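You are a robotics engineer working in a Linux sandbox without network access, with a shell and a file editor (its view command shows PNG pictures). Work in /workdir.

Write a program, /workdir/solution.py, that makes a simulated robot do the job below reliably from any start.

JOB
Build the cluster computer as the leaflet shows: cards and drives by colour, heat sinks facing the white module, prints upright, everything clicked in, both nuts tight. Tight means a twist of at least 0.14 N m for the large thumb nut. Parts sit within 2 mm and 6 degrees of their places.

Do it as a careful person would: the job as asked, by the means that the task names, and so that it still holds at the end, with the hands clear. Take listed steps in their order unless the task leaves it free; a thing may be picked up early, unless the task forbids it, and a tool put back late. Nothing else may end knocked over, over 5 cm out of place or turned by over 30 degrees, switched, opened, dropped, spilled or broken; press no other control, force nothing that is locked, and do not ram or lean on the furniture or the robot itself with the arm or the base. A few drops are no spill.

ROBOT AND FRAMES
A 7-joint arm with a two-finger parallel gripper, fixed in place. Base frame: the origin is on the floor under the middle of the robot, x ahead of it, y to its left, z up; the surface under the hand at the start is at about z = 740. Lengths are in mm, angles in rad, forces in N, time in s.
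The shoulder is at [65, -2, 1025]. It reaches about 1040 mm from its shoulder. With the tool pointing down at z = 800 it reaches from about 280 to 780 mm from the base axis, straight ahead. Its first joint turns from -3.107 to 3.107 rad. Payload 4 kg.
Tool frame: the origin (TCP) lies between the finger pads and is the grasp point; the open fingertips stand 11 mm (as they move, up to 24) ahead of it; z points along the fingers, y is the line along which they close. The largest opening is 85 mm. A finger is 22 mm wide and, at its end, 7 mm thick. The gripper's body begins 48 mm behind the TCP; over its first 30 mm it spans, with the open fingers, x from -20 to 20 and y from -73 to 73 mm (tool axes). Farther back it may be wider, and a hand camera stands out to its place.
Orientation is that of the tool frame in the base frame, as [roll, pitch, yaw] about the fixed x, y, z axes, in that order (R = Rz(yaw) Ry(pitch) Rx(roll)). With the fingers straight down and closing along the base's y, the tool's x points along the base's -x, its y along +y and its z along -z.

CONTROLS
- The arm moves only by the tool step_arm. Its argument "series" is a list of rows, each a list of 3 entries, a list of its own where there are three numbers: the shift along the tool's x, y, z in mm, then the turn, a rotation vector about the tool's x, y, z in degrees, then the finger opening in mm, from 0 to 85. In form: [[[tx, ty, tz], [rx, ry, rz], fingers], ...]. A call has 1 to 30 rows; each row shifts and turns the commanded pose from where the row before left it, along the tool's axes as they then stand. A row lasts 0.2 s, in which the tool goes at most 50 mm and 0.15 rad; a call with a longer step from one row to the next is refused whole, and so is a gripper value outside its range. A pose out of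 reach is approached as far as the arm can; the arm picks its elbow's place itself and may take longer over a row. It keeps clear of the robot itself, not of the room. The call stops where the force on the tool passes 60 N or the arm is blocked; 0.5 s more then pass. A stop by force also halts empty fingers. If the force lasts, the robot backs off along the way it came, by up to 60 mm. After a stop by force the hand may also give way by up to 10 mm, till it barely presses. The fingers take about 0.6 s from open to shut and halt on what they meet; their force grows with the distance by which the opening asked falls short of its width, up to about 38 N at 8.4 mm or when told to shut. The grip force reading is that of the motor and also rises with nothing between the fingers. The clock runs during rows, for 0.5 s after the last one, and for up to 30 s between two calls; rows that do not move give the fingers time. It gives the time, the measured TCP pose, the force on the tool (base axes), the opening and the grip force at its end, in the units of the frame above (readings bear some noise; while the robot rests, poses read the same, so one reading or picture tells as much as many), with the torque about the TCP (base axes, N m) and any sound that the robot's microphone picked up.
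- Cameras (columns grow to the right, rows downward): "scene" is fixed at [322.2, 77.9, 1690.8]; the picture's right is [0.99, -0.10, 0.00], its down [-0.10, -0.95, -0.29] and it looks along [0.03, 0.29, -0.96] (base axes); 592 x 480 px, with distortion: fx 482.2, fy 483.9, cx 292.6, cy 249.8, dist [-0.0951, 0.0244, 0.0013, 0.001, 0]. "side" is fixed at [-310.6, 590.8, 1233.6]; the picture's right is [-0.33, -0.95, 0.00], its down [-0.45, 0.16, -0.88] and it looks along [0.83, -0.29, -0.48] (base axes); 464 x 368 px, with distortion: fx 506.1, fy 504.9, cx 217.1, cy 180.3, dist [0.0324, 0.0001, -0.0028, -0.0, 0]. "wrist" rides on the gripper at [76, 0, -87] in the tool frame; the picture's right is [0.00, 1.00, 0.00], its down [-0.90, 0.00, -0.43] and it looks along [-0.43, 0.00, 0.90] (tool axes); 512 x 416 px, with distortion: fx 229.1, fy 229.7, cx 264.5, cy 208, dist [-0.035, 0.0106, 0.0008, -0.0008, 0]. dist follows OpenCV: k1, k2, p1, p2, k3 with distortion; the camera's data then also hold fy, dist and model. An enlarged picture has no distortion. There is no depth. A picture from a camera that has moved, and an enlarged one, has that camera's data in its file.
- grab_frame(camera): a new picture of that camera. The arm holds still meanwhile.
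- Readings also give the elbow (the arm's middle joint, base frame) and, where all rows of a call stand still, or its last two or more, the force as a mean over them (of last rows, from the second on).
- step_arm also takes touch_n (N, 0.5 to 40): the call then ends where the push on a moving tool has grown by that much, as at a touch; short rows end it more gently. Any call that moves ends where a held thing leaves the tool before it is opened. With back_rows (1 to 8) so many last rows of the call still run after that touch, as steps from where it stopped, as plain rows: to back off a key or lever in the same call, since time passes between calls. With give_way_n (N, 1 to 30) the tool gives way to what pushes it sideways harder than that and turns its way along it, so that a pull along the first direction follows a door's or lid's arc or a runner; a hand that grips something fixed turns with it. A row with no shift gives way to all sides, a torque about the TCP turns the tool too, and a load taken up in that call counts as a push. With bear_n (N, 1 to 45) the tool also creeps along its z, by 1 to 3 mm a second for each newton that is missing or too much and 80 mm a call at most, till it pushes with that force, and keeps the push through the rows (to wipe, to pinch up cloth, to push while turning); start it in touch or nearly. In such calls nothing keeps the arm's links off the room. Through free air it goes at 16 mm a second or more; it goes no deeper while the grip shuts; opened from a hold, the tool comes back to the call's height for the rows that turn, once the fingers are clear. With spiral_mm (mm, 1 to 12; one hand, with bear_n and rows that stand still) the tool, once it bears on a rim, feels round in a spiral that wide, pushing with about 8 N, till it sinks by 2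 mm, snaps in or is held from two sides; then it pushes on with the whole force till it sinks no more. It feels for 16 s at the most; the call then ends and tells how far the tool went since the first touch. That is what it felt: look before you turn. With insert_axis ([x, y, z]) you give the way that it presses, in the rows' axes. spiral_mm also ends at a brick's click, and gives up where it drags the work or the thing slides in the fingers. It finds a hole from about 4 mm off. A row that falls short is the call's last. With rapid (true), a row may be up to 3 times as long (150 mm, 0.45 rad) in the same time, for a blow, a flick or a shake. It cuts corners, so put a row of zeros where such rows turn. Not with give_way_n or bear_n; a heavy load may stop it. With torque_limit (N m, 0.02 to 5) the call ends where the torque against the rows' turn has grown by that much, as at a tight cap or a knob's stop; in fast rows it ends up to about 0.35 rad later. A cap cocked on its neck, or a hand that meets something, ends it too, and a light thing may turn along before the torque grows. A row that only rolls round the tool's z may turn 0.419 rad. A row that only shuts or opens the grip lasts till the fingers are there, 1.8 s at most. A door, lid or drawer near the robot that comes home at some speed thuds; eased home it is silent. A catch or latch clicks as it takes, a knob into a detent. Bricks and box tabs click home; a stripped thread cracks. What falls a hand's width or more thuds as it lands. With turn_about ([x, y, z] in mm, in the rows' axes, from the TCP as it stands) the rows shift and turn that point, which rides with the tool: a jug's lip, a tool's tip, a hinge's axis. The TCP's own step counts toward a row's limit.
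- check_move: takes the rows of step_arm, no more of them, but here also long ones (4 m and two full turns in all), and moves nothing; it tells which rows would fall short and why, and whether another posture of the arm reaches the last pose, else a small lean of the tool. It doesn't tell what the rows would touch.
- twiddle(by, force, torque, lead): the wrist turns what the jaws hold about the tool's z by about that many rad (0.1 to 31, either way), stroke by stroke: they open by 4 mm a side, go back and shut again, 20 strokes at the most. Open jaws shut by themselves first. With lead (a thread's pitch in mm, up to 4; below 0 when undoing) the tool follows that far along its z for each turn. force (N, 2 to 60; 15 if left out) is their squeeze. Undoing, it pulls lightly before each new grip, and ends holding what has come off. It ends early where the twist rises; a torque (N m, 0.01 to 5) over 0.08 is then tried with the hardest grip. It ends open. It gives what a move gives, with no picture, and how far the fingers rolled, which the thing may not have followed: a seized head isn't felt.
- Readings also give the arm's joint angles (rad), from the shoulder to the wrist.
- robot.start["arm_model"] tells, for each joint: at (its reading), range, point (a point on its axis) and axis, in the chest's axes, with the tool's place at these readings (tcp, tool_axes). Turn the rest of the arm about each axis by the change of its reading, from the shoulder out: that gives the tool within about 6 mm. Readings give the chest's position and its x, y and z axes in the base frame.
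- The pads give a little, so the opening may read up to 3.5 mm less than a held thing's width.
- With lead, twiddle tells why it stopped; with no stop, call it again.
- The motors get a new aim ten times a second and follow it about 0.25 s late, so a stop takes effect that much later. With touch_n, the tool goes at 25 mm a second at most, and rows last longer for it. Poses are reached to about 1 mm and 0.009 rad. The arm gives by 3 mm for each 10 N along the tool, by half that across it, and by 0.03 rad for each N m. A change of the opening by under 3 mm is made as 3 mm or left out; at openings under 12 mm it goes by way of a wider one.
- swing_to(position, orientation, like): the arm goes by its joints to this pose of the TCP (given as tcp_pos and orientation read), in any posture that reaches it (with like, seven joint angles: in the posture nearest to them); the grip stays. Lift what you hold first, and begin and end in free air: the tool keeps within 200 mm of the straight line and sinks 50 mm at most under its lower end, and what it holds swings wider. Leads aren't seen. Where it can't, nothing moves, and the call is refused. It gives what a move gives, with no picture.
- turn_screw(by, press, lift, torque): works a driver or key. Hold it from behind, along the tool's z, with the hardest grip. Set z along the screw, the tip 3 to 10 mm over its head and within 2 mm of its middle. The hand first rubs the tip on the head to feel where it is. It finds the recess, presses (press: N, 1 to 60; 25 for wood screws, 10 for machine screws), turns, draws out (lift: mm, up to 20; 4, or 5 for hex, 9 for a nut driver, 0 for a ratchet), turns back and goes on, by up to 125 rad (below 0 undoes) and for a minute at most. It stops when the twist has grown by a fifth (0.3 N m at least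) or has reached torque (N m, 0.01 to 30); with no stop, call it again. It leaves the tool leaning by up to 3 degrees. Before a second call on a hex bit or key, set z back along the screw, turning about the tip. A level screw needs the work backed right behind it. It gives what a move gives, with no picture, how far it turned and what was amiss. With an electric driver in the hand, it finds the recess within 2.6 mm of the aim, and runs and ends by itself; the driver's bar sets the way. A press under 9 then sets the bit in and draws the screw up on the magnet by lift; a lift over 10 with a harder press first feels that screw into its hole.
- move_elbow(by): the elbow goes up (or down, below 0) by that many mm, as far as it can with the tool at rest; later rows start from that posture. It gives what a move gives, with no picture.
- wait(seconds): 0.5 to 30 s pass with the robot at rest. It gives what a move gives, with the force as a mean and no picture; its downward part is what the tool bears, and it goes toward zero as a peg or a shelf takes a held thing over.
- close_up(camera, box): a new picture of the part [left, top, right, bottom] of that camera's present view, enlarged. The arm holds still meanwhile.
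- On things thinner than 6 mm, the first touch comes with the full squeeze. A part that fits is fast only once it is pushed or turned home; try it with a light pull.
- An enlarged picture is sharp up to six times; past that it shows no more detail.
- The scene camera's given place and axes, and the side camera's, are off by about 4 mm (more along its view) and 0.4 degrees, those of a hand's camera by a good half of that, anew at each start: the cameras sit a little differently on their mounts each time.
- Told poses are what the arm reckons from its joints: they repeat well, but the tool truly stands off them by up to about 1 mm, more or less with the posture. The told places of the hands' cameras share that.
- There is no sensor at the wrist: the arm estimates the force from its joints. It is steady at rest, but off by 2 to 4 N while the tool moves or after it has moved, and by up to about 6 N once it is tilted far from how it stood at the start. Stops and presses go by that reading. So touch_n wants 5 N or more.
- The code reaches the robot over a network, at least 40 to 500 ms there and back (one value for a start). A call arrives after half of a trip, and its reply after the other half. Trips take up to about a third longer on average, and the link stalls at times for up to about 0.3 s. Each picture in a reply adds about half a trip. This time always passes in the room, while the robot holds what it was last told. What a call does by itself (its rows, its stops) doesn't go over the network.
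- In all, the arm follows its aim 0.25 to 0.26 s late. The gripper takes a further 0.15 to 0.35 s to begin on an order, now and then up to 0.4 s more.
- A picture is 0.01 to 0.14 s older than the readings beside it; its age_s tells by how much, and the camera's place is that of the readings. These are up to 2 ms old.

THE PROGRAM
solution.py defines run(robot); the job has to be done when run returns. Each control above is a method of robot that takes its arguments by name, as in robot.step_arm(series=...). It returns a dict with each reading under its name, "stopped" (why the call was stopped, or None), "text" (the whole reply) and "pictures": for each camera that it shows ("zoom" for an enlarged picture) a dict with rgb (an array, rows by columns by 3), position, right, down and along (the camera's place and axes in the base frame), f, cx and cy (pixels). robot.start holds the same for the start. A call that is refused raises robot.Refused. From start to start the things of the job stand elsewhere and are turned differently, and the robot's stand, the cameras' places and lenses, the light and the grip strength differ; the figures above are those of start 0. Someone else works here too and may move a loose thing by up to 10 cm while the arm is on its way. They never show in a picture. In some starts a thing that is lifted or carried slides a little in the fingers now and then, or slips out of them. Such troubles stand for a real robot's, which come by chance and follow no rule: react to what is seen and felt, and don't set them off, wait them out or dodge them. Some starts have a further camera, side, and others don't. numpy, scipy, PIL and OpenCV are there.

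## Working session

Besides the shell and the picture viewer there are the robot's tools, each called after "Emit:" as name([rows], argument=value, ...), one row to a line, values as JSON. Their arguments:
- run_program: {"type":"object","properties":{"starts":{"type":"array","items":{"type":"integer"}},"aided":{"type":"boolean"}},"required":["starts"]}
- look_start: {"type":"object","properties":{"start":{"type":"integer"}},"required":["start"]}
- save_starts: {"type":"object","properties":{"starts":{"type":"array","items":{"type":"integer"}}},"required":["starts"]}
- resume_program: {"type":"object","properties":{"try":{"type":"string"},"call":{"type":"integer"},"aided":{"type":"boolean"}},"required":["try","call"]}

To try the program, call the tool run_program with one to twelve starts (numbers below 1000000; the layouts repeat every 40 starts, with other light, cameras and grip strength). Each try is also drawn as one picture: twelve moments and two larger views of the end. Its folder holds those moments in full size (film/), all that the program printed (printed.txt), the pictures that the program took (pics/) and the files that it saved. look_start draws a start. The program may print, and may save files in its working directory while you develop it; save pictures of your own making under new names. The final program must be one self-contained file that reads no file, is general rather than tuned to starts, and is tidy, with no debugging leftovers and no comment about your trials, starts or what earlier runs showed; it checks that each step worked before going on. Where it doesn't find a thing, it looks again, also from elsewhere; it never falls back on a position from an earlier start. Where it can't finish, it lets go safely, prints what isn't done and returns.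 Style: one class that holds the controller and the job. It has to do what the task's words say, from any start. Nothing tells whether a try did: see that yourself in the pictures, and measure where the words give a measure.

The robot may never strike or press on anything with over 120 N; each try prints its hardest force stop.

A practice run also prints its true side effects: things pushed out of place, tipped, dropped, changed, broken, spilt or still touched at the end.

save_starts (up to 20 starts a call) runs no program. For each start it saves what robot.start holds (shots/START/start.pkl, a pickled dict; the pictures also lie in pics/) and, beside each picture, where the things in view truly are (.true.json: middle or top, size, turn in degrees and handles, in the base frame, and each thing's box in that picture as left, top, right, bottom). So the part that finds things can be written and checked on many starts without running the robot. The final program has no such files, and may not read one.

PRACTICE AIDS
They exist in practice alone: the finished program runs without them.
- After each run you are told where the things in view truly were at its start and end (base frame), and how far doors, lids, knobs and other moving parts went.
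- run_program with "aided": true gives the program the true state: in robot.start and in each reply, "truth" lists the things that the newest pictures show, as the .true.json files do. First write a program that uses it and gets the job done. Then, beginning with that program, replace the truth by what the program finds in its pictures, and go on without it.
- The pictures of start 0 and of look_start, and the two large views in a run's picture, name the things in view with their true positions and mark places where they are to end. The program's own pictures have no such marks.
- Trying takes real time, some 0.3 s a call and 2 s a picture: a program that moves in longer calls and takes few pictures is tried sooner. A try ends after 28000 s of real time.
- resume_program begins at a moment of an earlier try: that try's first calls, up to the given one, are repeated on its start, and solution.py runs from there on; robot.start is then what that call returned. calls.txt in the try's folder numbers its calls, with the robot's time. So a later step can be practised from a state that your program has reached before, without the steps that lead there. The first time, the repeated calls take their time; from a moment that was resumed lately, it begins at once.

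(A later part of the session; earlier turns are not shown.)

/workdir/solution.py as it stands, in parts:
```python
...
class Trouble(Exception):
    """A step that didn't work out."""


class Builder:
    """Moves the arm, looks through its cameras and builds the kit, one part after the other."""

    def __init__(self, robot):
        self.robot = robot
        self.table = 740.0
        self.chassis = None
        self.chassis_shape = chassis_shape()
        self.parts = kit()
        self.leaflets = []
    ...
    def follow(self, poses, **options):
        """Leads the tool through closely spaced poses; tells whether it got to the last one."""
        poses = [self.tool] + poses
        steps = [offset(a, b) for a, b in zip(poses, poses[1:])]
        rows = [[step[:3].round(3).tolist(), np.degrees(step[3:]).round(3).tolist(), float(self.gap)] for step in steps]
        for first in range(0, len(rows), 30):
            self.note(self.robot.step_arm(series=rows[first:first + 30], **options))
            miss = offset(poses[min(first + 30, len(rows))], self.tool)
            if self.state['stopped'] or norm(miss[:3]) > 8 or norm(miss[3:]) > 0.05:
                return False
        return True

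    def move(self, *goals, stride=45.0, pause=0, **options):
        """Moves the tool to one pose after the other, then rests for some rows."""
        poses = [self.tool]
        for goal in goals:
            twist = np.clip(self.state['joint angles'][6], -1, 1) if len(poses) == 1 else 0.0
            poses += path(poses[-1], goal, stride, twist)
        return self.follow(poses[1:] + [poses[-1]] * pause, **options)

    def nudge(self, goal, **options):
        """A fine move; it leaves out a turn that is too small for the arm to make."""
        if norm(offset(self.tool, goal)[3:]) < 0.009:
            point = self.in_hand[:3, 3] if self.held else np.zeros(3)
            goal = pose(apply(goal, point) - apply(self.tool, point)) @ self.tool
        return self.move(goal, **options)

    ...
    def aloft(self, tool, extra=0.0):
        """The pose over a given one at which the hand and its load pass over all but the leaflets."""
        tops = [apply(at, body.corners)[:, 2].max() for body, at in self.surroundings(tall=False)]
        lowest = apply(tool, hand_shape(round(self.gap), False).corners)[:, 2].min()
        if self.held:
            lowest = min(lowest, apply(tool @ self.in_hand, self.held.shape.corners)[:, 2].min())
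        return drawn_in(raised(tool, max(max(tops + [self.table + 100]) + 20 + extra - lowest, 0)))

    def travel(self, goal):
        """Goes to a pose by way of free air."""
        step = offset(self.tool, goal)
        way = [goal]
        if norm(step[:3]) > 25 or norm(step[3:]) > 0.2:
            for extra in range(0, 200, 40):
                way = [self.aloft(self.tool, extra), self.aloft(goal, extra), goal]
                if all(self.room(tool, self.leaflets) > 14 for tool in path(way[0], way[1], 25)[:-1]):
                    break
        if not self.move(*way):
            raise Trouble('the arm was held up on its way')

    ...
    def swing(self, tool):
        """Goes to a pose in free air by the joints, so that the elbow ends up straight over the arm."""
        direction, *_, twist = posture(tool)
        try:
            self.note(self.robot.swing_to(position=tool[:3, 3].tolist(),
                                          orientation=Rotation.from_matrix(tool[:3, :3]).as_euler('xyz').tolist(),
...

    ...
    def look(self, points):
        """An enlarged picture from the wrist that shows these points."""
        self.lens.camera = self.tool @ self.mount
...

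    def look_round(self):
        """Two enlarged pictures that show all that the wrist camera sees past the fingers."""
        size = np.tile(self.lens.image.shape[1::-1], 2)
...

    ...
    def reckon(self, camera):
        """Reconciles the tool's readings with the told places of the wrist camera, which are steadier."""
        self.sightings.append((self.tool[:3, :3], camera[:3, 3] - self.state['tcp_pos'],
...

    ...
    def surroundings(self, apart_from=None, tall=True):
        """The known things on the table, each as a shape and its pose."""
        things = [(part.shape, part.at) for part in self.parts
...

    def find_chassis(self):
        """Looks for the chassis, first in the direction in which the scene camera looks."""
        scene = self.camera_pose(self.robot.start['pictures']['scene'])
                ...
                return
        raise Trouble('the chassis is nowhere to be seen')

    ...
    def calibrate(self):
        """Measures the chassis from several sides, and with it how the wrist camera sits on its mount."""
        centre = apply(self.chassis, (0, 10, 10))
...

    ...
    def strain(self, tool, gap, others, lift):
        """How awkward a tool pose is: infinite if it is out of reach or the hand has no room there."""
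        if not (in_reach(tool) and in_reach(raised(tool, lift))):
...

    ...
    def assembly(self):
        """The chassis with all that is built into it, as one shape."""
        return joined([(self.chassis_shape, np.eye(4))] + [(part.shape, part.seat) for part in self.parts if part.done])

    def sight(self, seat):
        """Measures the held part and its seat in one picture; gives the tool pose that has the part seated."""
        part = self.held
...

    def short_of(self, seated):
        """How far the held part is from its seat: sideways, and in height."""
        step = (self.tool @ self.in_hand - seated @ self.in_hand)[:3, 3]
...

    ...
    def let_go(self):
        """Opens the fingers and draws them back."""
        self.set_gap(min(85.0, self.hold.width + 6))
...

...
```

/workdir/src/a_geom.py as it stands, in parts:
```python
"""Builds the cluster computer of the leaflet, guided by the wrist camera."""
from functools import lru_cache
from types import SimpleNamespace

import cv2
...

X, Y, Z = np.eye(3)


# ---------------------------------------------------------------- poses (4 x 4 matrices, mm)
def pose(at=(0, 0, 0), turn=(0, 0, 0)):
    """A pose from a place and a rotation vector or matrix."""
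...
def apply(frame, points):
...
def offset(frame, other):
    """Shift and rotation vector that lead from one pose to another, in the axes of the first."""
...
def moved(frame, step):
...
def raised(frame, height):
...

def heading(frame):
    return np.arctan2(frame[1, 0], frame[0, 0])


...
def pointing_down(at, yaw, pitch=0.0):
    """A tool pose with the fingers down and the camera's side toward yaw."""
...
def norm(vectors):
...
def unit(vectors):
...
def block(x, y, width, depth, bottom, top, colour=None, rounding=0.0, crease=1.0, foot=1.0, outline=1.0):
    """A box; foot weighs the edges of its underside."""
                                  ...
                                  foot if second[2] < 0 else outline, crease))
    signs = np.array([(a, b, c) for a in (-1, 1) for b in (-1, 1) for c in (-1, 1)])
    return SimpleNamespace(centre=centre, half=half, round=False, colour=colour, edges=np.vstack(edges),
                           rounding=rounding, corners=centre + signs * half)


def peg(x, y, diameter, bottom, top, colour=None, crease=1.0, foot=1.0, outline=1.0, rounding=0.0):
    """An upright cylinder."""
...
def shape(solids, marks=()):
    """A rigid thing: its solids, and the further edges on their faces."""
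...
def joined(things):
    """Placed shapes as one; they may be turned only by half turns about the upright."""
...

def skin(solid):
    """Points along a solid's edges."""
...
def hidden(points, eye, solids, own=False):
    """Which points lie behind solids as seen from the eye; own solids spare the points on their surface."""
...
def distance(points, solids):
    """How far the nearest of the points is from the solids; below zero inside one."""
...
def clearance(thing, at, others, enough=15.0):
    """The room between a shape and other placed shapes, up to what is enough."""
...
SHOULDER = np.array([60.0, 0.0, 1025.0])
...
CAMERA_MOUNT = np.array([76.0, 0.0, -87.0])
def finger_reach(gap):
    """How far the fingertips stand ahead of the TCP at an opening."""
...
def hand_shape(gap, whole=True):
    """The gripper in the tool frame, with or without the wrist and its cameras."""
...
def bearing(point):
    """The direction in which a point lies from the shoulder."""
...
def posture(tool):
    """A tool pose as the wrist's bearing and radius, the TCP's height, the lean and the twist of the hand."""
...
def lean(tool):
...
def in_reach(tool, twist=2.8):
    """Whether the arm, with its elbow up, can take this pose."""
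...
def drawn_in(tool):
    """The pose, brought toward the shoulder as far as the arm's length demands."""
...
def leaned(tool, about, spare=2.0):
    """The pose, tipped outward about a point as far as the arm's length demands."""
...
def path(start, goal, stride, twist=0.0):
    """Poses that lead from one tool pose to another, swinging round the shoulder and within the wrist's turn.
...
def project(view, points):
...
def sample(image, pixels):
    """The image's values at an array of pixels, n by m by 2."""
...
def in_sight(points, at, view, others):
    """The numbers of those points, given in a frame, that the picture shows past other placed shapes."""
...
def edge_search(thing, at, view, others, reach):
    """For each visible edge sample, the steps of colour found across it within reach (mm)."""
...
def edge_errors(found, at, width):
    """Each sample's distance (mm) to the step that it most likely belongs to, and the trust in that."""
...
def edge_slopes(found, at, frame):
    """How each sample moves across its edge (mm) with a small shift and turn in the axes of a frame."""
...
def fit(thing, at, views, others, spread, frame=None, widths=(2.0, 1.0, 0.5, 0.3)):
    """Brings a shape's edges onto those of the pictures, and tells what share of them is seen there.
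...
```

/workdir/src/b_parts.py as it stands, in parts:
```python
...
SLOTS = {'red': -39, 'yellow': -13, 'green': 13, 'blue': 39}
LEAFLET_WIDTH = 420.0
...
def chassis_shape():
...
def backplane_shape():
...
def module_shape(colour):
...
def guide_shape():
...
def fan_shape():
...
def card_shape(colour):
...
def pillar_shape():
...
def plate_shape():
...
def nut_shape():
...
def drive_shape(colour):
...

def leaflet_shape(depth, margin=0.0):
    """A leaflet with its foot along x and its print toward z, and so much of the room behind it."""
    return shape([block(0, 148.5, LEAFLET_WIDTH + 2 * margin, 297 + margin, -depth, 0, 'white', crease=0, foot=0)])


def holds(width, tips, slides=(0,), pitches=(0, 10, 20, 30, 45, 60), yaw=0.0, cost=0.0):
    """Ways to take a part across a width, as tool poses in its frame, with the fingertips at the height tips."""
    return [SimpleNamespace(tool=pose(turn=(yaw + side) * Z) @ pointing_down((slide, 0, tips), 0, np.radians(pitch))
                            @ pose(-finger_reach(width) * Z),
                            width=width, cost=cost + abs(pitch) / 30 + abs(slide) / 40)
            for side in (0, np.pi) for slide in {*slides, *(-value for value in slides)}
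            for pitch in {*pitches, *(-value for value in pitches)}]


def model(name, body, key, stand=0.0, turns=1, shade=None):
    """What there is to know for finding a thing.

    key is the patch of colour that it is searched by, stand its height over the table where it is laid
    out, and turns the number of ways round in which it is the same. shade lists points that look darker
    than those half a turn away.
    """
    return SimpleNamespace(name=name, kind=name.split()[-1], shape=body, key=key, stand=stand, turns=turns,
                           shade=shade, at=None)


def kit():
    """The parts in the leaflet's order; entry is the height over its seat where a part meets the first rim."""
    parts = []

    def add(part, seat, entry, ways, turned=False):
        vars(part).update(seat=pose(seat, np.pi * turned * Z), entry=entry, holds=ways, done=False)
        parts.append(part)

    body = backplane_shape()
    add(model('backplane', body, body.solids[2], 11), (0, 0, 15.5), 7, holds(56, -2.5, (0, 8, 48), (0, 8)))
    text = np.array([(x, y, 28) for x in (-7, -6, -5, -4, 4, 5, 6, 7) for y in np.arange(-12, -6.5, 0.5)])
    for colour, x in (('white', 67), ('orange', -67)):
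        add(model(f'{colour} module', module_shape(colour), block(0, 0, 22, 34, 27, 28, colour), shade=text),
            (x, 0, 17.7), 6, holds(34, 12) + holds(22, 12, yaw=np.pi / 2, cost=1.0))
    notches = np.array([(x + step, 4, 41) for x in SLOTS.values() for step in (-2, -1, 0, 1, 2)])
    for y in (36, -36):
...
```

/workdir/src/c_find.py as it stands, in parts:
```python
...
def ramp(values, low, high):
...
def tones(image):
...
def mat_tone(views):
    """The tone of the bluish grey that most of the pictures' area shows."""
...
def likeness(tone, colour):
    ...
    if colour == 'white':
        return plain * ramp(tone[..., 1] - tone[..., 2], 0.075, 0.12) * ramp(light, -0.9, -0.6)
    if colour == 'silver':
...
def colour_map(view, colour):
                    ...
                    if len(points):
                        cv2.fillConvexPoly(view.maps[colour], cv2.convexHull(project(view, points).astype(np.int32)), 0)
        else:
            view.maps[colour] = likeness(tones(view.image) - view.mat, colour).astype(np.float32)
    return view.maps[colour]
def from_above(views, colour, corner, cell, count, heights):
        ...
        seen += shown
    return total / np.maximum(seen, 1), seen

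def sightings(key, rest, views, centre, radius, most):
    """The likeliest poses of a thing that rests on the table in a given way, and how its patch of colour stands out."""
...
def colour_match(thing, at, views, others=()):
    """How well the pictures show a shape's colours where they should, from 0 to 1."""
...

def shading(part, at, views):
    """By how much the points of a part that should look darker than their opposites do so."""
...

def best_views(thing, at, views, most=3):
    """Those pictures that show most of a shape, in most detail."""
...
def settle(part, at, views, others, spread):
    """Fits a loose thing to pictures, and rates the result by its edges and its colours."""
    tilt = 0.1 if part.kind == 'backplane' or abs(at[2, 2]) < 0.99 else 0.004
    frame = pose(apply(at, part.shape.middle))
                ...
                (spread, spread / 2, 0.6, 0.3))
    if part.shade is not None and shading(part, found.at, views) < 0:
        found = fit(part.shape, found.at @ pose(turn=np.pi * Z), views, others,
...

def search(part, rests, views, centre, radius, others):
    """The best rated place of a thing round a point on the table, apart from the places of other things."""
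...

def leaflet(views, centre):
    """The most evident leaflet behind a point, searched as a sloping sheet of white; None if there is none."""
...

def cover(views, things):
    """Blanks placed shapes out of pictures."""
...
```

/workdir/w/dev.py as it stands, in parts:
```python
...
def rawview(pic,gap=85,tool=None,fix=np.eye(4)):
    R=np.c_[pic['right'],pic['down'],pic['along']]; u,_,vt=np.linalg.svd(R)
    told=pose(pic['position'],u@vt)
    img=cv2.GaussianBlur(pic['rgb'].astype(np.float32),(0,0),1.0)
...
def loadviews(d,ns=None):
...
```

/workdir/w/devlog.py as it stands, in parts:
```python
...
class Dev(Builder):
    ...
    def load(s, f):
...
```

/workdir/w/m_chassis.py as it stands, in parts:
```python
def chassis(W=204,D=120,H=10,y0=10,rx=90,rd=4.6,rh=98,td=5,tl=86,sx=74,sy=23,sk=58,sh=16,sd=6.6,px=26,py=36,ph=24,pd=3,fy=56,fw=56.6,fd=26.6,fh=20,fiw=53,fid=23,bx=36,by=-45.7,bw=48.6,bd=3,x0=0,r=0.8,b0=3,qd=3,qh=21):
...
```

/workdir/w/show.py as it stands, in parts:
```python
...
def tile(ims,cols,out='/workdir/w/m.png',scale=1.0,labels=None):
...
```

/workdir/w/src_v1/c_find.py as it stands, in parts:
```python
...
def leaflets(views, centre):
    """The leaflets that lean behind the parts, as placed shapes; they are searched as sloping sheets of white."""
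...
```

```bash
cd /workdir && python w/mont.py w/m.png 4 0.8 runs/015_start0/ov/{059,060,061,062,076,077,078,079,084,085,086,087}.jpg; grep -E "card" -A14 runs/015_start0/log.txt | head -60 | cut -c1-200
```

```text
   TRUTH cream card guide [ 0.9 36.2 28.9] [749.0, 790.0] 142.0 0
   TRUTH cream card guide [-143.2  209.3   19.9] [740.0, 781.0] -53.0 0
== saved 3 at call 110 t=165.3 real 222 cpu 6
===== 4 guide
    plan (12, array([-0. , -0. , 48.2]), 0.0, array([  1.05, 719.77, 788.2 ,  -0.  ,  -0.  ,   1.16]), array([  0.82, 470.18, 797.65,   0.  ,  -0.  ,   1.67])) 0.1s
  #111 move [413.5 618.8 843.2 127.    0. ] miss [-0.48  0.74  0.69  0.21 -0.17  0.32]  F [-0.1, 0.2, 0.1] gap 85.2 t=170.8 
    fit[measure] pic41 step [-1.06 -0.01 -0.02 -0.    0.   -0.29] sup 0.63 n 83 at [416.4 625.8 740.  -53.3   0. ]
  #113 move [416.4 625.8 823.2 126.7   0. ] miss [ 0.31 -0.04 -0.44 -0.09  0.11 -0.32] {'pause': 2} F [-1.2, -0.3, -2.0] gap 21.6 t=172.6 
  #114 move [416.4 625.8 788.2 127.    0.1] miss [-0.61  0.02  0.16 -0.    0.    0.  ] {'touch_n': 8} F [-0.5, 0.2, 0.5] gap 21.6 t=174.5 
    fit[measure] pic42 step [ 0.22  0.24 -0.01  0.01 -0.03 -0.11] sup 0.64 n 177 at [416.7 625.8 740.  -53.4   0. ]
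  #116 move [416.6 625.3 787.8 127.    0.1] miss [ 0.13  0.11 -0.64 -0.09 -0.02 -0.05] {'pause': 1} F [-0.7, 0.3, 0.6] gap 12.0 t=176.1 
  #117 move [416.6 625.5 803.4 127.    0.1] miss [-0.06  0.08 -0.4  -0.    0.    0.  ] {'stride': 10} F [0.2, -1.4, 0.7] gap 12.0 t=177.1 
    fit[feel] pic43 step [ 0.06  0.06 -0.48  0.06 -0.1   0.09] sup 0.66 n 88 at [416.5 625.8 755.5 -53.1   0.1]
  #119 move [381.6 342.9 825.4 142.6   0.2] miss [ 0.43 -0.66 -0.5  -0.14 -0.12  0.06]  F [-0.6, -1.9, -0.2] gap 12.0 t=180.2 
    fit[feel] pic44 step [ 0.06  0.07 -0.09  0.04  0.06 -0.04] sup 0.65 n 87 at [380.5 343.1 777.6 -37.5   0. ]
    fit[sight] pic44 step [ 0.35  0.57  0.15 -0.02  0.02  0.19] sup 0.59 n 362 at [403.8 372.1 740.2 -37.3   0. ]
--
   TRUTH cream card guide [ 0.4 35.5 28.9] [749.0, 790.0] 142.0 0
   TRUTH cream card guide [ -0.1 -37.9  28.9] [749.0, 790.0] -38.0 0
== saved 4 at call 133 t=195.4 real 268 cpu 7
===== 5 fan
    plan (50, array([-0.  ,  0.  , 48.83]), 0.0, array([  0.71, 687.78, 788.83,  -0.  ,  -0.  ,   0.39]), array([  0.83, 562.52, 799.88,  -0.  ,  -0.  ,   0.08])) 0.4s
  #134 move [581.  449.  843.8  63.    0. ] miss [ 1.47  0.53 -0.49  0.09  0.06 -0.03]  F [-0.7, 0.0, 0.3] gap 84.8 t=198.8 
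    fit[measure] pic48 step [-0.42  0.28 -0.2  -0.09  0.01 -0.2 ] sup 0.78 n 92 at [580.8 449.4 739.8 -27.2   0.1]
  #136 move [580.8 449.6 823.6  62.8   0.1] miss [-0.8  -0.93  1.98  0.08 -0.02 -0.28] {'pause': 2} F [0.9, -0.8, 0.4] gap 60.1 t=200.1 
  #137 move [580.8 449.5 788.6  63.1   0.1] miss [-0.29  0.19  0.18 -0.   -0.   -0.  ] {'touch_n': 8} F [-1.5, 0.2, 0.2] gap 59.5 t=201.9 
    fit[measure] pic49 step [ 0.   -0.03 -0.06 -0.09  0.   -0.14] sup 0.79 n 182 at [580.7 449.4 739.7 -27.3   0.2]
  #139 move [580.8 449.3 788.8  63.1   0.2] miss [-0.16 -0.11 -0.4   0.04 -0.    0.49] {'pause': 1} F [-1.2, -0.1, 0.2] gap 50.1 t=203.8 
  #140 move [580.6 449.2 804.2  62.6   0.2] miss [ 0.5   0.53  0.1  -0.11 -0.   -0.  ] {'stride': 10} F [-0.5, 1.0, -0.1] gap 50.1 t=204.8 
    fit[feel] pic50 step [-0.18  0.21  0.   -0.09 -0.19  0.05] sup 0.79 n 62 at [581.5 449.5 754.8 -27.4   0.4]
  #142 move [437.7 416.4 843.5  52.7   0.3] miss [-0.22 -0.06  0.51 -0.07  0.02 -0.32]  F [-1.3, -0.1, -0.1] gap 50.1 t=207.3 
    fit[feel] pic51 step [-0.07  0.02 -0.06  0.01  0.4  -0.01] sup 0.77 n 59 at [437.9 416.1 793.7 -37.    0.4]
    fit[sight] pic51 step [-0.18 -0.65  0.07 -0.01 -0.01 -0.17] sup 0.64 n 144 at [403.4 371.7 740.1 -37.5   0. ]
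--
===== 6 red card
    plan (44, array([ 0.  ,  0.  , 83.31]), 0.0, array([  1.17, 529.29, 827.31,   0.  ,   0.  ,  -1.9 ]), array([  0.9 , 503.94, 841.86,  -0.  ,   0.  ,  -1.56])) 0.1s
  #165 move [266.5 487.3 882.3 -42.    0. ] miss [-0.25  0.57  0.44  0.38  0.    0.11]  F [-1.1, -0.9, -0.7] gap 85.2 t=243.5 
    fit[measure] pic59 step [-0.99  0.6   0.18  0.02 -0.05 -0.41] sup 0.80 n 152 at [266.2 488.4 744.2 -42.4   0.1]
  #167 move [266.1 488.5 862.5 -42.4   0.1] miss [-0.04  0.17  0.52  0.02  0.24 -0.41] {'pause': 2} F [0.6, 0.1, 0.5] gap 54.3 t=244.8 
  #168 move [266.1 488.5 827.5 -42.    0.3] miss [ 0.09  0.04 -0.28 -0.    0.    0.11] {'touch_n': 8} F [-0.3, -0.8, 0.6] gap 54.3 t=246.9 
    fit[measure] pic60 step [ 0.1  -0.02  0.29  0.02 -0.03 -0.  ] sup 0.80 n 247 at [266.2 488.4 744.5 -42.4   0.1]
  #170 move [266.1 488.4 827.6 -42.    0.3] miss [ 0.16  0.03 -0.01  0.04  0.02  0.08] {'pause': 1} F [-0.2, -0.7, 0.5] gap 43.9 t=248.8 
  #171 move [266.1 488.3 846.6 -42.1   0.3] miss [-0.46 -0.66 -0.5   0.   -0.   -0.11] {'stride': 10} F [-0.1, 0.6, -1.7] gap 43.9 t=249.8 
    fit[feel] pic61 step [-0.21  0.19  0.09 -0.11  0.48  0.05] sup 0.67 n 103 at [266.4 488.7 763.8 -42.1   0.6]
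  #173 move [373.2 395.  879.8 -37.5   0.3] miss [ 0.59  0.62  0.61 -0.31 -0.25  0.13]  F [-0.2, -0.2, 0.8] gap 43.9 t=252.2 
    fit[feel] pic62 step [-0.03  0.09  0.08  0.06 -0.06  0.07] sup 0.72 n 119 at [372.  393.9 796.  -37.7   0.4]
    fit[sight] pic62 step [-0.45 -0.24  0.09 -0.01  0.01 -0.15] sup 0.52 n 201 at [403.1 371.4 740.1 -37.7   0. ]
    sight miss [ 0.63 -1.25 37.39 -0.27  0.29 -0.05] in hand [ 0.44 -0.27 -0.04  0.05 -0.21 -0.13]
  #175 move [373.3 395.2 868.  -37.6   0.6] miss [ 0.25  0.13 -0.07 -0.03 -0.01  0.  ] {'stride': 15} F [-0.9, -0.9, 0.1] gap 43.9 t=253.2 
--
   TRUTH cream card guide [ 0.1 37.2 29.9] [749.0, 791.0] 142.0 2
   TRUTH cream card guide [  0.3 -38.4  29.9] [749.0, 791.0] -37.0 4
   TRUTH red compute card [-36.8  -0.1  57.9] [760.0, 836.0] -37.0 1
   TRUTH yellow compute card [-237.6   13.1   41.9] [744.0, 820.0] -42.0 0
   TRUTH green compute card [-147.3    5.7   41.9] [744.0, 820.0] -42.0 0
== saved 6 at call 188 t=284.6 real 432 cpu 10
===== 7 yellow card
    plan (44, array([ 0.  ,  0.  , 83.31]), 0.0, array([  1.27, 552.47, 827.31,   0.  ,   0.  ,  -2.01]), array([  0.85, 504.83, 841.86,  -0.  ,   0.  ,  -1.51])) 0.0s
  #189 move [221.5 528.3 882.3 -42.    0. ] miss [-0.48  0.91  0.27 -0.32 -0.11 -0.29]  F [-0.8, 0.3, 0.2] gap 85.2 t=287.2 
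    fit[measure] pic67 step [-0.1   0.74  0.12  0.02 -0.09 -0.39] sup 0.80 n 152 at [221.9 529.  744.1 -42.4   0.1]
```

View /workdir/w/m.png

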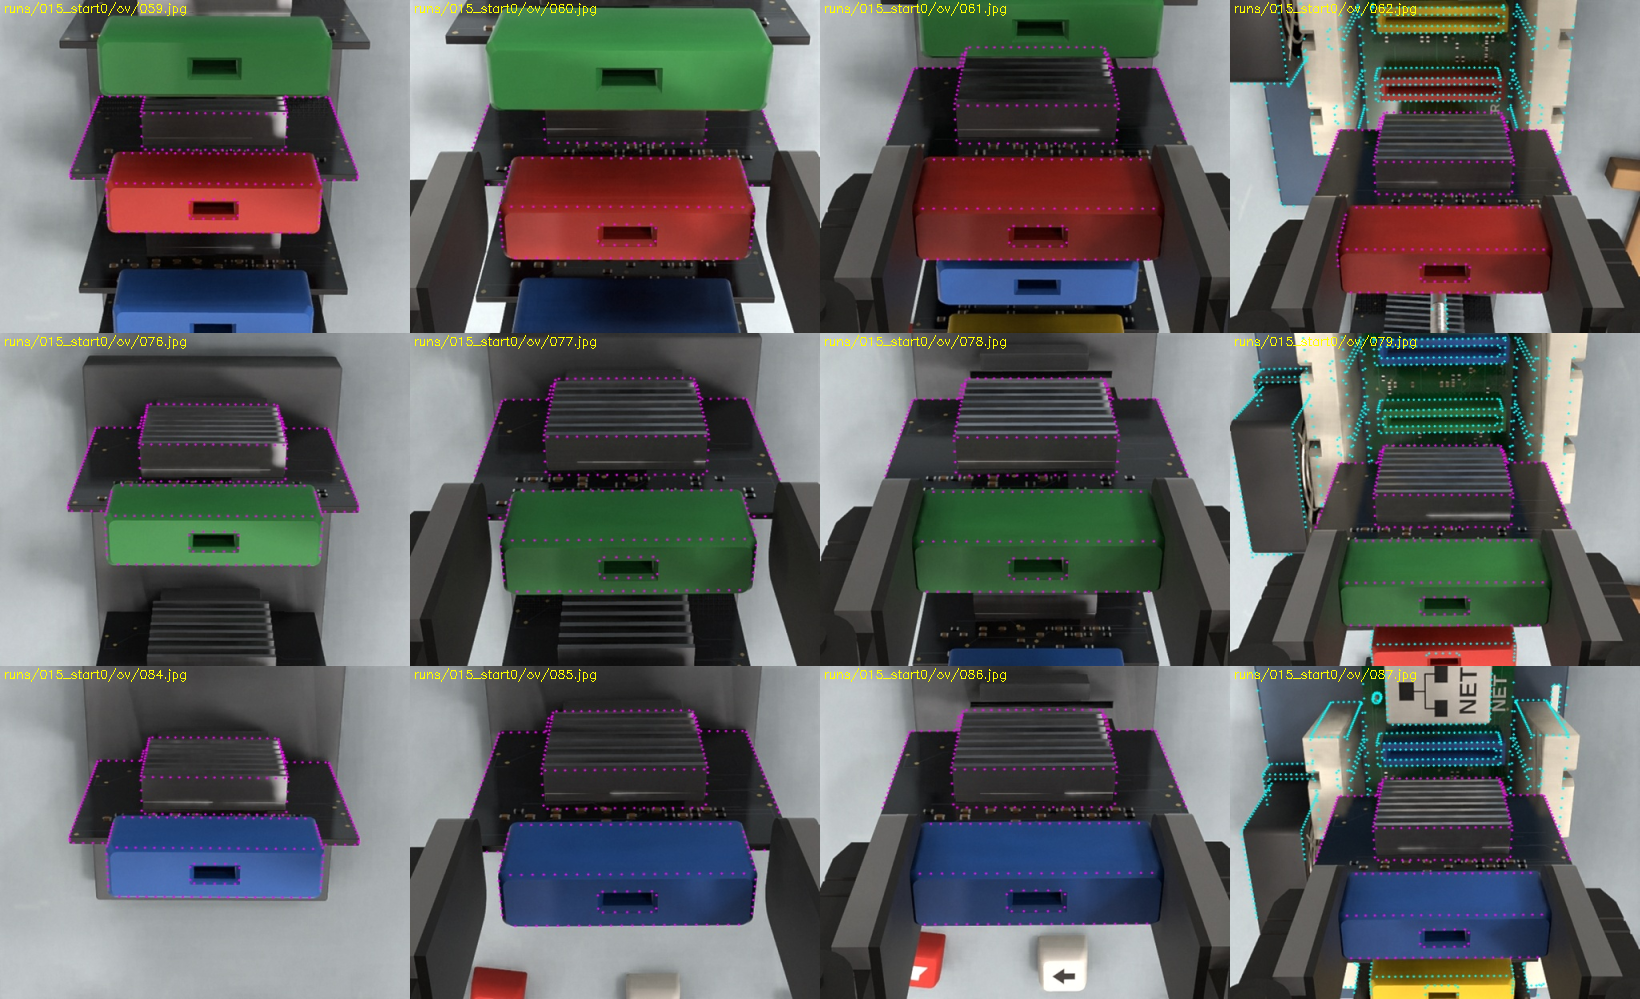

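```bash
cd /workdir && python - <<'E'
exec(open('/workdir/w/dev.py').read())
ims=[];lab=[]
for d in sorted(glob.glob('/workdir/runs/01[2-9]_start*')):
    for f in sorted(glob.glob(d+'/views/*.pkl')):
        v=pickle.load(open(f,'rb'))
        if v['held'] and 'card' in v['held']:
            side=v['in_hand'][0,0]
            if side<0: ims.append(v['rgb']); lab.append(f[14:])
print(len(ims),lab[:40])
if ims: tile(ims[::max(1,len(ims)//8)][:8],4,scale=0.8)
else:
    for d in ('021_start163','021_start188','021_start181','021_start182'):
        V=loadviews(d,range(3,9)); ims+=[np.clip(v.rgb*1.3,0,255).astype(np.uint8) for v in V[4:6]]
    tile(ims,4,scale=0.9)
E
```

```text
0 []
```

View /workdir/w/m.png

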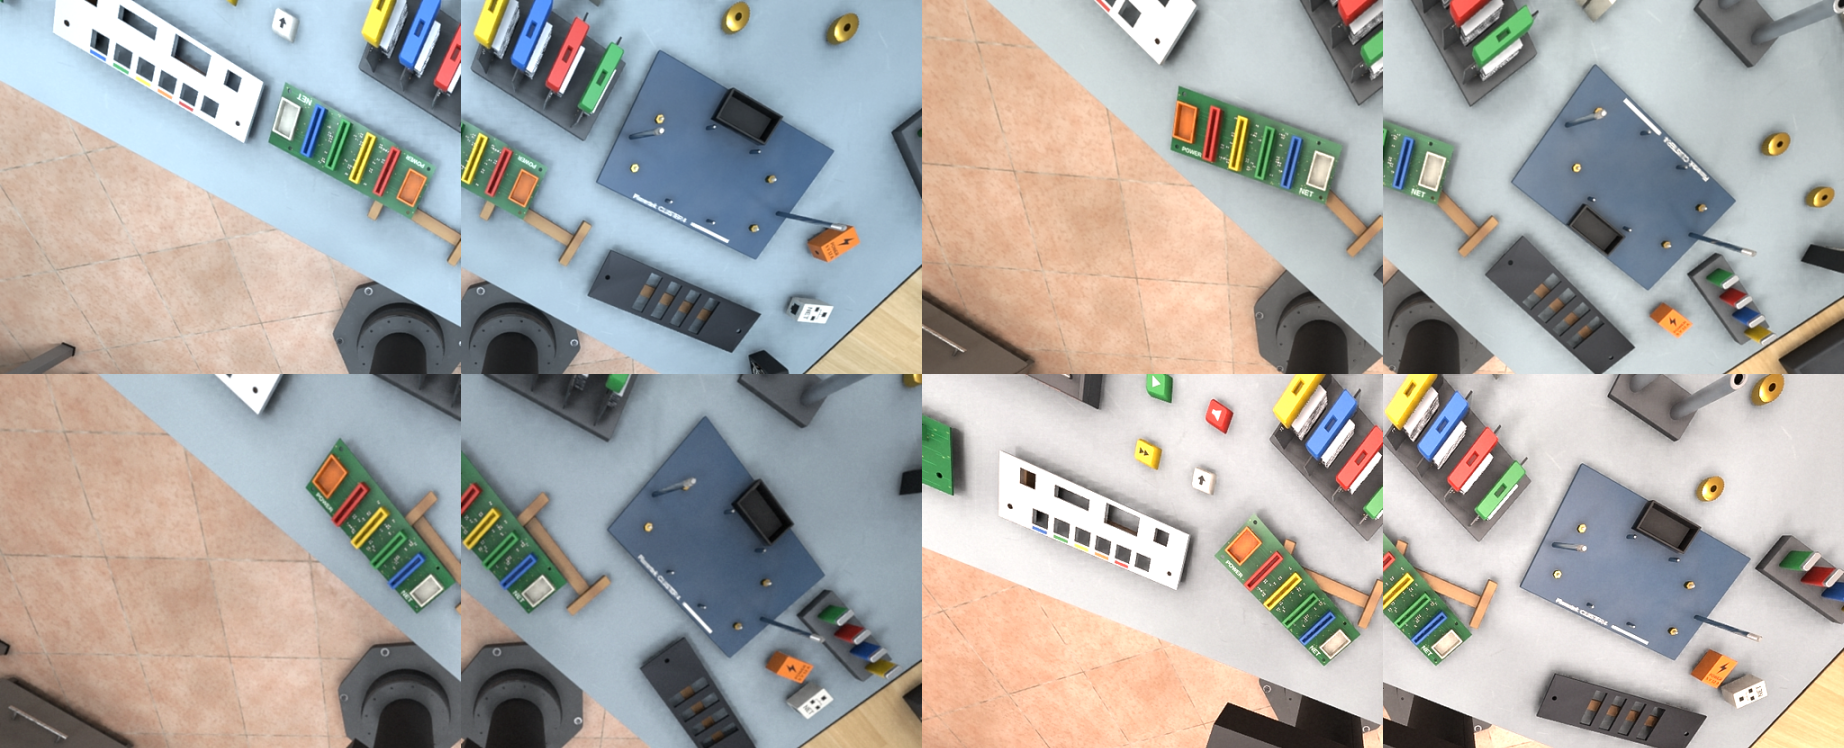

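```bash
cd /workdir && ls runs/018_start0 | head -20; f=$(ls runs/018_start0/*.py 2>/dev/null | head -1); [ -n "$f" ] && sed -n '/^def run/,$p' $f; grep -E "twiddle|=====|heard|spiral" runs/018_start0/log.txt | cut -c1-330 | head -24; sed -n '/^def run/,$p' solution.py
```

```text
calls.txt
film
film.png
log.txt
ov
pics
printed.txt
solution.py
state_13.pkl
state_14.pkl
state_15.pkl
state_16.pkl
state_17.pkl
state_18.pkl
state_nut14.pkl
views
def run(robot):
    b = Dev(robot, '015_start0/state_nut13'); CNT.call = 359
    def tw(**k):
        nut = b.chassis @ p.seat
        v = b.look(apply(nut, p.shape.corners * 2)); f = fit(p.shape, raised(nut, 2), [v], (), (1, 1, 3, 1e-3, 1e-3, 1e-4)); log('NUT', apply(inv(b.chassis), f.at[:3, 3]))
        b.gap = 30
        out = f.at[:3, 3] - SHOULDER
        b.move(pointing_down(f.at[:3, 3] + (2.5 + finger_reach(20)) * Z, np.arctan2(out[1], out[0]) + 1.5), pause=1)
        r = b.robot.twiddle(**k); b.note(r); log(r['text']); b.gap = r['finger_gap']
        for t in r.get('truth', []): log(t)
        return r
    try:
        p = b.parts[13]
        for _ in range(2): tw(by=31, lead=1.0, torque=0.2)
        b.truths('chassis')
        b.let_go(); p.at = b.chassis @ p.seat; p.done = True; b.save('13')
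        b.simple(14); p = b.parts[14]
        for _ in range(4): tw(by=31, lead=1.0, torque=0.25, force=25)
        b.truths('chassis')
        b.let_go(); p.at = b.chassis @ p.seat; p.done = True; b.save('14')
        for k in range(15, 19): b.simple(k)
        b.orbit('end', (260, 290, 260, 290))
    except Exception: log(traceback.format_exc())
  #362 twiddle {'by': 31, 'lead': 1.0, 'torque': 0.2} [333.2, 425.8, 855.6] F [-0.1, 0.7, -1.9] T [-0.27, 0.11, 0.06] 30.8 t=694.9 the twist at the wrist rose to the torque asked for fingers rolled: 1.082 | strokes: 2 | stopped: the twist at the wrist rose to the torque asked for
  #365 twiddle {'by': 31, 'lead': 1.0, 'torque': 0.2} [332.6, 424.8, 855.7] F [-1.5, 0.4, 0.1] T [-0.12, -0.12, 0.04] 30.8 t=712.0 the twist at the wrist rose to the torque asked for fingers rolled: 0.367 | strokes: 2 | stopped: the twist at the wrist rose to the torque asked for
===== 14 nut
  #385 twiddle {'by': 31, 'lead': 1.0, 'torque': 0.25, 'force': 25} [475.5, 316.6, 855.0] F [-1.1, -0.6, -0.6] T [0.08, -0.08, -0.1] 29.6 t=795.3  fingers rolled: 17.628 | strokes: 6
  #388 twiddle {'by': 31, 'lead': 1.0, 'torque': 0.25, 'force': 25} [442.8, 325.8, 852.0] F [1.7, 0.7, 1.4] T [-0.14, 0.19, 0.12] 0.0 t=807.0 the force on the tool passed its limit at 68 N (the readings are from after the stop); the commanded pose is now the measured one stops so far: 1, the hardest at 68 N | stopped: the force 
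  #391 twiddle {'by': 31, 'lead': 1.0, 'torque': 0.25, 'force': 25} [473.4, 316.6, 855.3] F [0.2, -0.9, 1.2] T [0.0, 0.07, 0.03] 0.0 t=813.7 the jaws are shut, and hold nothing stops so far: 1, the hardest at 68 N | fingers rolled: 0.0 | strokes: 0 | stopped: the jaws are shut, and hold nothing
  #394 twiddle {'by': 31, 'lead': 1.0, 'torque': 0.25, 'force': 25} [474.4, 317.0, 854.5] F [-0.5, -1.5, 0.6] T [0.29, 0.18, 0.04] 0.0 t=817.1 the jaws are shut, and hold nothing stops so far: 1, the hardest at 68 N | fingers rolled: 0.0 | strokes: 0 | stopped: the jaws are shut, and hold nothing
===== 15 red drive
===== 16 yellow drive
===== 17 green drive
===== 18 blue drive
def run(robot):
    b = Dev(robot); QUIET[0] = 1
    try:
        log(robot.start['joint angles'])
        b.gap = 85; b.find_chassis(); log('chassis', pp(b.chassis), b.state['joint angles'], 'pics', CNT.pic)
        b.calibrate(); log('calibrated', pp(b.chassis), deg(offset(np.eye(4), b.camera_error)), b.mat)
        b.survey(((-100, 160), (230, 160), (230, -160), (-100, -160)), 400); b.save('survey')
    except Exception: log(traceback.format_exc())
```

```bash
cd /workdir && sed -n '/^def run/,$p' runs/019_start0/solution.py; grep -E "twiddle|=====|heard|spiral|NUT" runs/019_start0/log.txt | cut -c1-300 | head -40; cat runs/019_start0/printed.txt | tail -20 | cut -c1-400
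```

```text
def run(robot):
    b = Dev(robot, '018_start0/state_13')
    try:
        b.simple(14); p = b.parts[14]
        nut = b.tool @ b.in_hand; out = nut[:3, 3] - SHOULDER; bearing = np.arctan2(out[1], out[0])
        spot = b.tool[:3, 3].copy(); spot[:2] = nut[:2, 3]
        for k in range(14):
            b.gap = 28; b.move(pause=1)
            b.move(pointing_down(spot, bearing + 2.0), pause=1)
            if k % 3 == 0:
                v = b.look(apply(b.chassis @ p.seat, p.shape.corners * 2)); f = fit(p.shape, raised(b.chassis @ p.seat, 2), [v], (), (1, 1, 3, 1e-3, 1e-3, 1e-4)); log('NUT', apply(inv(b.chassis), f.at[:3, 3]))
            r = b.robot.twiddle(by=4.0, lead=1.0, torque=0.22); b.note(r); log(r['joint angles'], posture(b.tool)); spot[2] = b.tool[2, 3]
            if r['stopped']: break
        b.truths('chassis')
        b.let_go(); p.at = b.chassis @ p.seat; p.done = True; b.save('14')
        for k in range(15, 17): b.simple(k)
        b.orbit('end', (260, 290, 260, 290))
    except Exception: log(traceback.format_exc())
===== 14 nut
NUT [90.51  0.27 92.99]
  #386 twiddle {'by': 4.0, 'lead': 1.0, 'torque': 0.22} [474.5, 317.6, 862.2] F [-0.1, -0.7, -0.4] T [0.06, 0.17, -0.12] 28.3 t=742.8  fingers rolled: 3.997 | strokes: 2
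  #389 twiddle {'by': 4.0, 'lead': 1.0, 'torque': 0.22} [474.6, 317.6, 862.0] F [-0.2, 0.1, -0.7] T [-0.13, -0.14, 0.08] 28.3 t=760.4  fingers rolled: 3.997 | strokes: 2
  #392 twiddle {'by': 4.0, 'lead': 1.0, 'torque': 0.22} [474.6, 316.7, 861.7] F [-0.6, -1.3, -0.5] T [0.24, 0.02, 0.07] 28.3 t=778.0  fingers rolled: 3.997 | strokes: 2
NUT [90.42  0.05 91.78]
  #396 twiddle {'by': 4.0, 'lead': 1.0, 'torque': 0.22} [474.9, 316.3, 861.1] F [-0.7, -1.4, 0.4] T [0.29, 0.16, -0.03] 28.3 t=795.7  fingers rolled: 3.997 | strokes: 2
  #399 twiddle {'by': 4.0, 'lead': 1.0, 'torque': 0.22} [475.0, 316.3, 861.4] F [-1.8, 0.7, -0.9] T [-0.16, -0.33, -0.01] 28.3 t=813.3  fingers rolled: 3.997 | strokes: 2
  #402 twiddle {'by': 4.0, 'lead': 1.0, 'torque': 0.22} [475.1, 316.2, 860.5] F [-0.6, -0.2, -0.4] T [0.02, -0.02, 0.0] 28.3 t=831.1  fingers rolled: 3.997 | strokes: 2
NUT [90.31  0.22 90.53]
  #406 twiddle {'by': 4.0, 'lead': 1.0, 'torque': 0.22} [474.8, 316.8, 860.3] F [-0.1, 0.2, 0.1] T [-0.12, -0.13, 0.12] 28.3 t=848.8  fingers rolled: 3.997 | strokes: 2
  #409 twiddle {'by': 4.0, 'lead': 1.0, 'torque': 0.22} [474.9, 316.2, 859.8] F [-0.4, 0.3, 0.9] T [-0.22, 0.04, -0.03] 28.3 t=866.4  fingers rolled: 3.997 | strokes: 2
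  #412 twiddle {'by': 4.0, 'lead': 1.0, 'torque': 0.22} [475.0, 316.2, 858.7] F [-0.2, -0.3, 0.5] T [-0.03, -0.11, -0.05] 28.3 t=884.1  fingers rolled: 3.997 | strokes: 2
NUT [90.14  0.23 89.36]
  #416 twiddle {'by': 4.0, 'lead': 1.0, 'torque': 0.22} [474.8, 316.6, 859.2] F [-1.4, -0.6, 1.0] T [0.0, -0.25, 0.05] 28.3 t=916.1 the twist at the wrist rose to the torque asked for fingers rolled: 2.758 | strokes: 4 | stopped: the twist at the wrist rose to the torque asked for
===== 15 red drive
  #439 says heard: snap | stopped in row 8: touch
===== 16 yellow drive
  #459 says heard: snap | stopped in row 7: touch
```

```bash
cd /workdir && cp -r src w/src_v2 && python - <<'E'
import re
# ---------------- a_geom
s=open('src/a_geom.py').read()
s=s.replace('''def heading(frame):''','''def backed(tool, distance):
    """A tool pose drawn back, as steeply upward as the plane of the pads allows."""
    return pose(distance * unit(Z - tool[2, 1] * tool[:3, 1])) @ tool


def heading(frame):''')
s=s.replace('''def skin(solid):''','''def bounds(thing, at, margin):
    """The corners of a box round a placed shape."""
    return apply(at, thing.middle + SIGNS * (np.ptp(thing.corners, axis=0) / 2 + margin))


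def skin(solid):''')
s=s.replace("X, Y, Z = np.eye(3)\n","X, Y, Z = np.eye(3)\nSIGNS = np.array([(a, b, c) for a in (-1, 1) for b in (-1, 1) for c in (-1, 1)])\n")
s=s.replace("    signs = np.array([(a, b, c) for a in (-1, 1) for b in (-1, 1) for c in (-1, 1)])\n","").replace("corners=centre + signs * half","corners=centre + SIGNS * half")
open('src/a_geom.py','w').write(s)

# ---------------- b_parts
s=open('src/b_parts.py').read()
i=s.index('def leaflet_shape')
s=s[:i]+'''def leaflet_shape(depth, margin=0.0):
    """A leaflet with its foot along x and its print toward z, and so much of the room behind it."""
    return shape([block(0, 148.5, LEAFLET_WIDTH + 2 * margin, 297 + margin, -depth, margin, 'white', crease=0, foot=0)])


def holds(width, tips, slides=(0,), pitches=(0, 10, 20, 30, 45, 60), rolls=(), yaw=0.0, cost=0.0):
    """Ways to take a part across a width, with the fingertips at the height tips.

    tool is the hand's pose in the part's frame once it holds. grip is its pose as it closes: it may be rolled
    aside, and the part then tips into line with the fingers.
    """
    def both_ways(values):
        return sorted({*values, *(-value for value in values)})

    ways = []
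    for side, slide, pitch, roll in product((0, np.pi), both_ways(slides), both_ways(pitches), both_ways((0, *rolls))):
        tool = (pose(turn=(yaw + side) * Z) @ pointing_down((slide, 0, tips), 0, np.radians(pitch))
                @ pose(-finger_reach(width) * Z))
        ways.append(SimpleNamespace(tool=tool, grip=tool @ pose(15 * Z, np.radians(roll) * X) @ pose(-15 * Z),
                                    width=width, gap=width + 10 + abs(roll) / 2,
                                    cost=cost + abs(pitch) / 30 + abs(slide) / 40 + bool(roll) + abs(roll) / 10))
    return ways


def model(name, body, key, stand=0.0, turns=1, shade=None):
    """What there is to know for finding a thing.

    key is the patch of colour that it is searched by, stand its height over the table where it is laid
    out, and turns the number of ways round in which it is the same. shade lists points that look darker
    than those half a turn away. at is its pose where that is known, and hint a place where it may be.
    """
    return SimpleNamespace(name=name, kind=name.split()[-1], shape=body, key=key, stand=stand, turns=turns,
                           shade=shade, at=None, hint=None, decoys=[])


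def kit():
    """The parts in the leaflet's order.

    entry is the height over its seat where a part meets the first rim, and snug the height down to which a
    light push takes it once it has found its way in. Those that snap need a firm push from there.
    """
    parts = []

    def add(part, seat, entry, snug, ways, snaps=False, turned=False):
        vars(part).update(seat=pose(seat, np.pi * turned * Z), entry=entry, snug=snug, holds=ways, snaps=snaps,
                          seated=False, done=False)
        parts.append(part)

    body = backplane_shape()
    add(model('backplane', body, body.solids[2], 11), (0, 0, 15.5), 7, 4,
        holds(56, -2.5, (0, 8, 48), (0, 8), (5, 10)), True)
    text = np.array([(x, y, 28) for x in (-7, -6, -5, -4, 4, 5, 6, 7) for y in np.arange(-12, -6.5, 0.5)])
    for colour, x in (('white', 67), ('orange', -67)):
        add(model(f'{colour} module', module_shape(colour), block(0, 0, 22, 34, 27, 28, colour), shade=text),
            (x, 0, 17.7), 6, 7.5, holds(34, 12, rolls=(8, 16)) + holds(22, 12, yaw=np.pi / 2, cost=1.0), True)
    notches = np.array([(x + step, 4, 41) for x in SLOTS.values() for step in (-2, -1, 0, 1, 2)])
    for y in (36, -36):
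        add(model('guide', guide_shape(), block(0, 0, 108, 12, 35, 41, 'white'), shade=notches),
            (0, y, 9.4), 13, 1.8, holds(12, 24, (0, 18, 36), rolls=(8, 16, 25, 35)), turned=y > 0)
    add(model('fan', fan_shape(), block(0, 0, 48, 20, 44, 50, 'black'), turns=2), (0, 56, 9), 30, 1.8,
        holds(50, 28, rolls=(6, 12), yaw=np.pi / 2) + holds(20, 42, rolls=(8, 16), cost=3.0))
    plain_side = np.array([(x, y, 47.5) for x in (-7, -8, -9) for y in range(-14, 15, 4)])
    for colour, x in SLOTS.items():
        body = card_shape(colour)
        add(model(f'{colour} card', body, body.solids[0], 4, shade=plain_side), (x, 0, 20.5), 21, 9,
            holds(44, 61.5, rolls=(3,)), True)
    for x in (-90, 90):
        add(model('pillar', pillar_shape(), peg(0, 0, 5.6, 73, 74, 'black'), 8, 12), (x, 0, 9.2), 89, 1.8, holds(12, 54))
    body = plate_shape()
    add(model('plate', body, body.solids[0], 12, 2), (0, 0, 83.3), 15, 1.8, holds(58, -2.5, (0, 26, 60), (0, 8), (5, 10)))
    for x in (-90, 90):
        body = nut_shape()
        add(model('nut', body, body.solids[0], turns=12), (x, 0, 87.3), 11, 7.5,
            holds(20, 2.5, pitches=(0,)) + holds(20, 5.5, pitches=(10, 20, 30), cost=1.0))
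    for colour, x in SLOTS.items():
        add(model(f'{colour} drive', drive_shape(colour), block(0, 0, 8, 17, 34, 35, 'silver'), 5, 2),
            (x, 0, 89), 8, 6.5, holds(17, 20, rolls=(3,)), True)
    return parts
'''
open('src/b_parts.py','w').write(s)
s=open('src/a_geom.py').read()
s=s.replace("from functools import lru_cache\n","from functools import lru_cache\nfrom itertools import product\n").replace("SIGNS = np.array([(a, b, c) for a in (-1, 1) for b in (-1, 1) for c in (-1, 1)])","SIGNS = np.array(list(product((-1, 1), repeat=3)))")
open('src/a_geom.py','w').write(s)

# ---------------- c_find
s=open('src/c_find.py').read()
s=s.replace("ramp(tone[..., 1] - tone[..., 2], 0.075, 0.12)","ramp(tone[..., 1] - tone[..., 2], 0.055, 0.105)")
s=s.replace('''                        cv2.fillConvexPoly(view.maps[colour], cv2.convexHull(project(view, points).astype(np.int32)), 0)
''','''                        cv2.fillConvexPoly(view.maps[colour], cv2.convexHull(project(view, points).astype(np.int32)), 0)
            view.maps[colour] = cv2.erode(view.maps[colour], np.ones((5, 5)))
''')
i=s.index('def shading('); j=s.index('def best_views')
s=s[:i]+'''def back_to_front(part, at, views, others):
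    """Whether the points of a part that should look darker than their opposites look lighter."""
    if part.shade is None:
        return False
    levels = []
    for points in (part.shade, part.shade * (-1, -1, 1)):
        values = []
        for view in views:
            keep = in_sight(points, at, view, others)
            keep = keep[~hidden(points[keep], apply(inv(at), view.camera[:3, 3]), part.shape.solids, own=True)]
            if len(keep):
                values += list(tones(sample(view.image, project(view, apply(at, points[keep]))[None]))[0, :, 0])
        if len(values) < len(points) / 2:
            return False
        levels.append(np.mean(values))
    return levels[0] > levels[1]


'''+s[j:]
s=s.replace("    if part.shade is not None and shading(part, found.at, views) < 0:","    if back_to_front(part, found.at, views, others):")
i=s.index('def search('); j=s.index('def leaflet(')
s=s[:i]+'''def taken(part, at, others):
    """Whether a part at this pose would be where another thing is, or where it has been mistaken before."""
    spot = apply(at, part.key.centre)
    return (any(distance(apply(inv(frame), spot)[None], other.solids) < 2 for other, frame in others)
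            or any(norm(spot - decoy) < 8 for decoy in part.decoys))


def search(part, rests, views, centre, radius, others):
    """The places of a thing round a point on the table that are worth a thought, the best rated first."""
    guesses = []
    for rest in rests:
        for at, contrast in sightings(part.key, rest, views, centre, radius, 40):
            if not taken(part, at, others):
                shown, spot = best_views(part.shape, at, views), apply(at, part.key.centre)
                for turn in (0, np.pi) if part.kind in ('chassis', 'backplane', 'card') else (0,):
                    guess = pose(spot, turn * Z) @ pose(-spot) @ at
                    guesses.append((contrast * colour_match(part.shape, guess, shown), guess, shown))
    places = [settle(part, guess @ pose(turn=slope * Y), shown, others, max(3.0, part.shape.radius / 25))
              for promise, guess, shown in sorted(guesses, key=lambda entry: -entry[0])[:10] if promise > 0.04
              for slope in ((0, -0.15, 0.15, -0.3, 0.3) if part.kind == 'backplane' else (0,))]
    return sorted(places, key=lambda found: -found.score)


'''+s[j:]
s=s.replace("    return total / np.maximum(seen, 1), seen","    return total / (seen + 0.5), seen")
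s=s[:s.index('def cover(')].rstrip()+'\n'
open('src/c_find.py','w').write(s)
E
cat > src/d_job.py <<'E'


# ---------------------------------------------------------------- the controller and the job

SURE = 0.48        # the rating from which a sighting counts as the thing itself
LIGHT_TOUCH = 8.0  # N
NUT_TWIST = 0.22   # N m, safely over what counts as tight
NUT_PITCH = 0.7    # mm


class Trouble(Exception):
    """A step that didn't work out."""


class Builder:
    """Moves the arm, looks through its cameras and builds the kit, one part after the other."""

    def __init__(self, robot):
        self.robot = robot
        self.table = 740.0
        self.chassis = None
        self.chassis_shape = chassis_shape()
        self.parts = kit()
        self.leaflets = []
        self.surveys = 0
        self.held = self.hold = self.in_hand = self.gripped = None
        self.clicked = False
        self.sightings = []
        self.camera_error = np.eye(4)
        self.bias = np.zeros(3)
        self.mat = None
        self.note(robot.start)
        self.gap = min(85.0, robot.start['finger_gap'])
        wrist = robot.start['pictures']['wrist']
        self.mount = inv(self.tool) @ self.camera_pose(wrist)
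        self.lens = self.view_of(wrist)

    # ------------------------------------------------------------ moving

    def note(self, reply):
        """Takes in the readings of a reply, and notices the loss of a held part."""
        self.state = reply
        self.tool = pose(reply['tcp_pos'] + self.bias, Rotation.from_euler('xyz', reply['orientation']).as_matrix())
        self.listen(reply)
        if self.held and reply['finger_gap'] < self.hold.width - 5:
            part, self.held = self.held, None
            part.at, part.hint = None, self.tool[:3, 3]
            raise Trouble('it slipped out of the fingers')

    def listen(self, reply):
        self.clicked |= any(line.startswith('heard') and ('snap' in line or 'click' in line)
                            for line in reply['text'].splitlines())

    def follow(self, poses, **options):
        """Leads the tool through closely spaced poses; tells whether it got to the last one."""
        poses = [self.tool] + poses
        steps = [offset(a, b) for a, b in zip(poses, poses[1:])]
        rows = [[step[:3].round(3).tolist(), np.degrees(step[3:]).round(3).tolist(), float(self.gap)] for step in steps]
        for first in range(0, len(rows), 30):
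            self.note(self.robot.step_arm(series=rows[first:first + 30], **options))
            miss = offset(poses[min(first + 30, len(rows))], self.tool)
            if self.state['stopped'] or norm(miss[:3]) > 8 or norm(miss[3:]) > 0.05:
                return False
        return True

    def move(self, *goals, stride=45.0, pause=0, **options):
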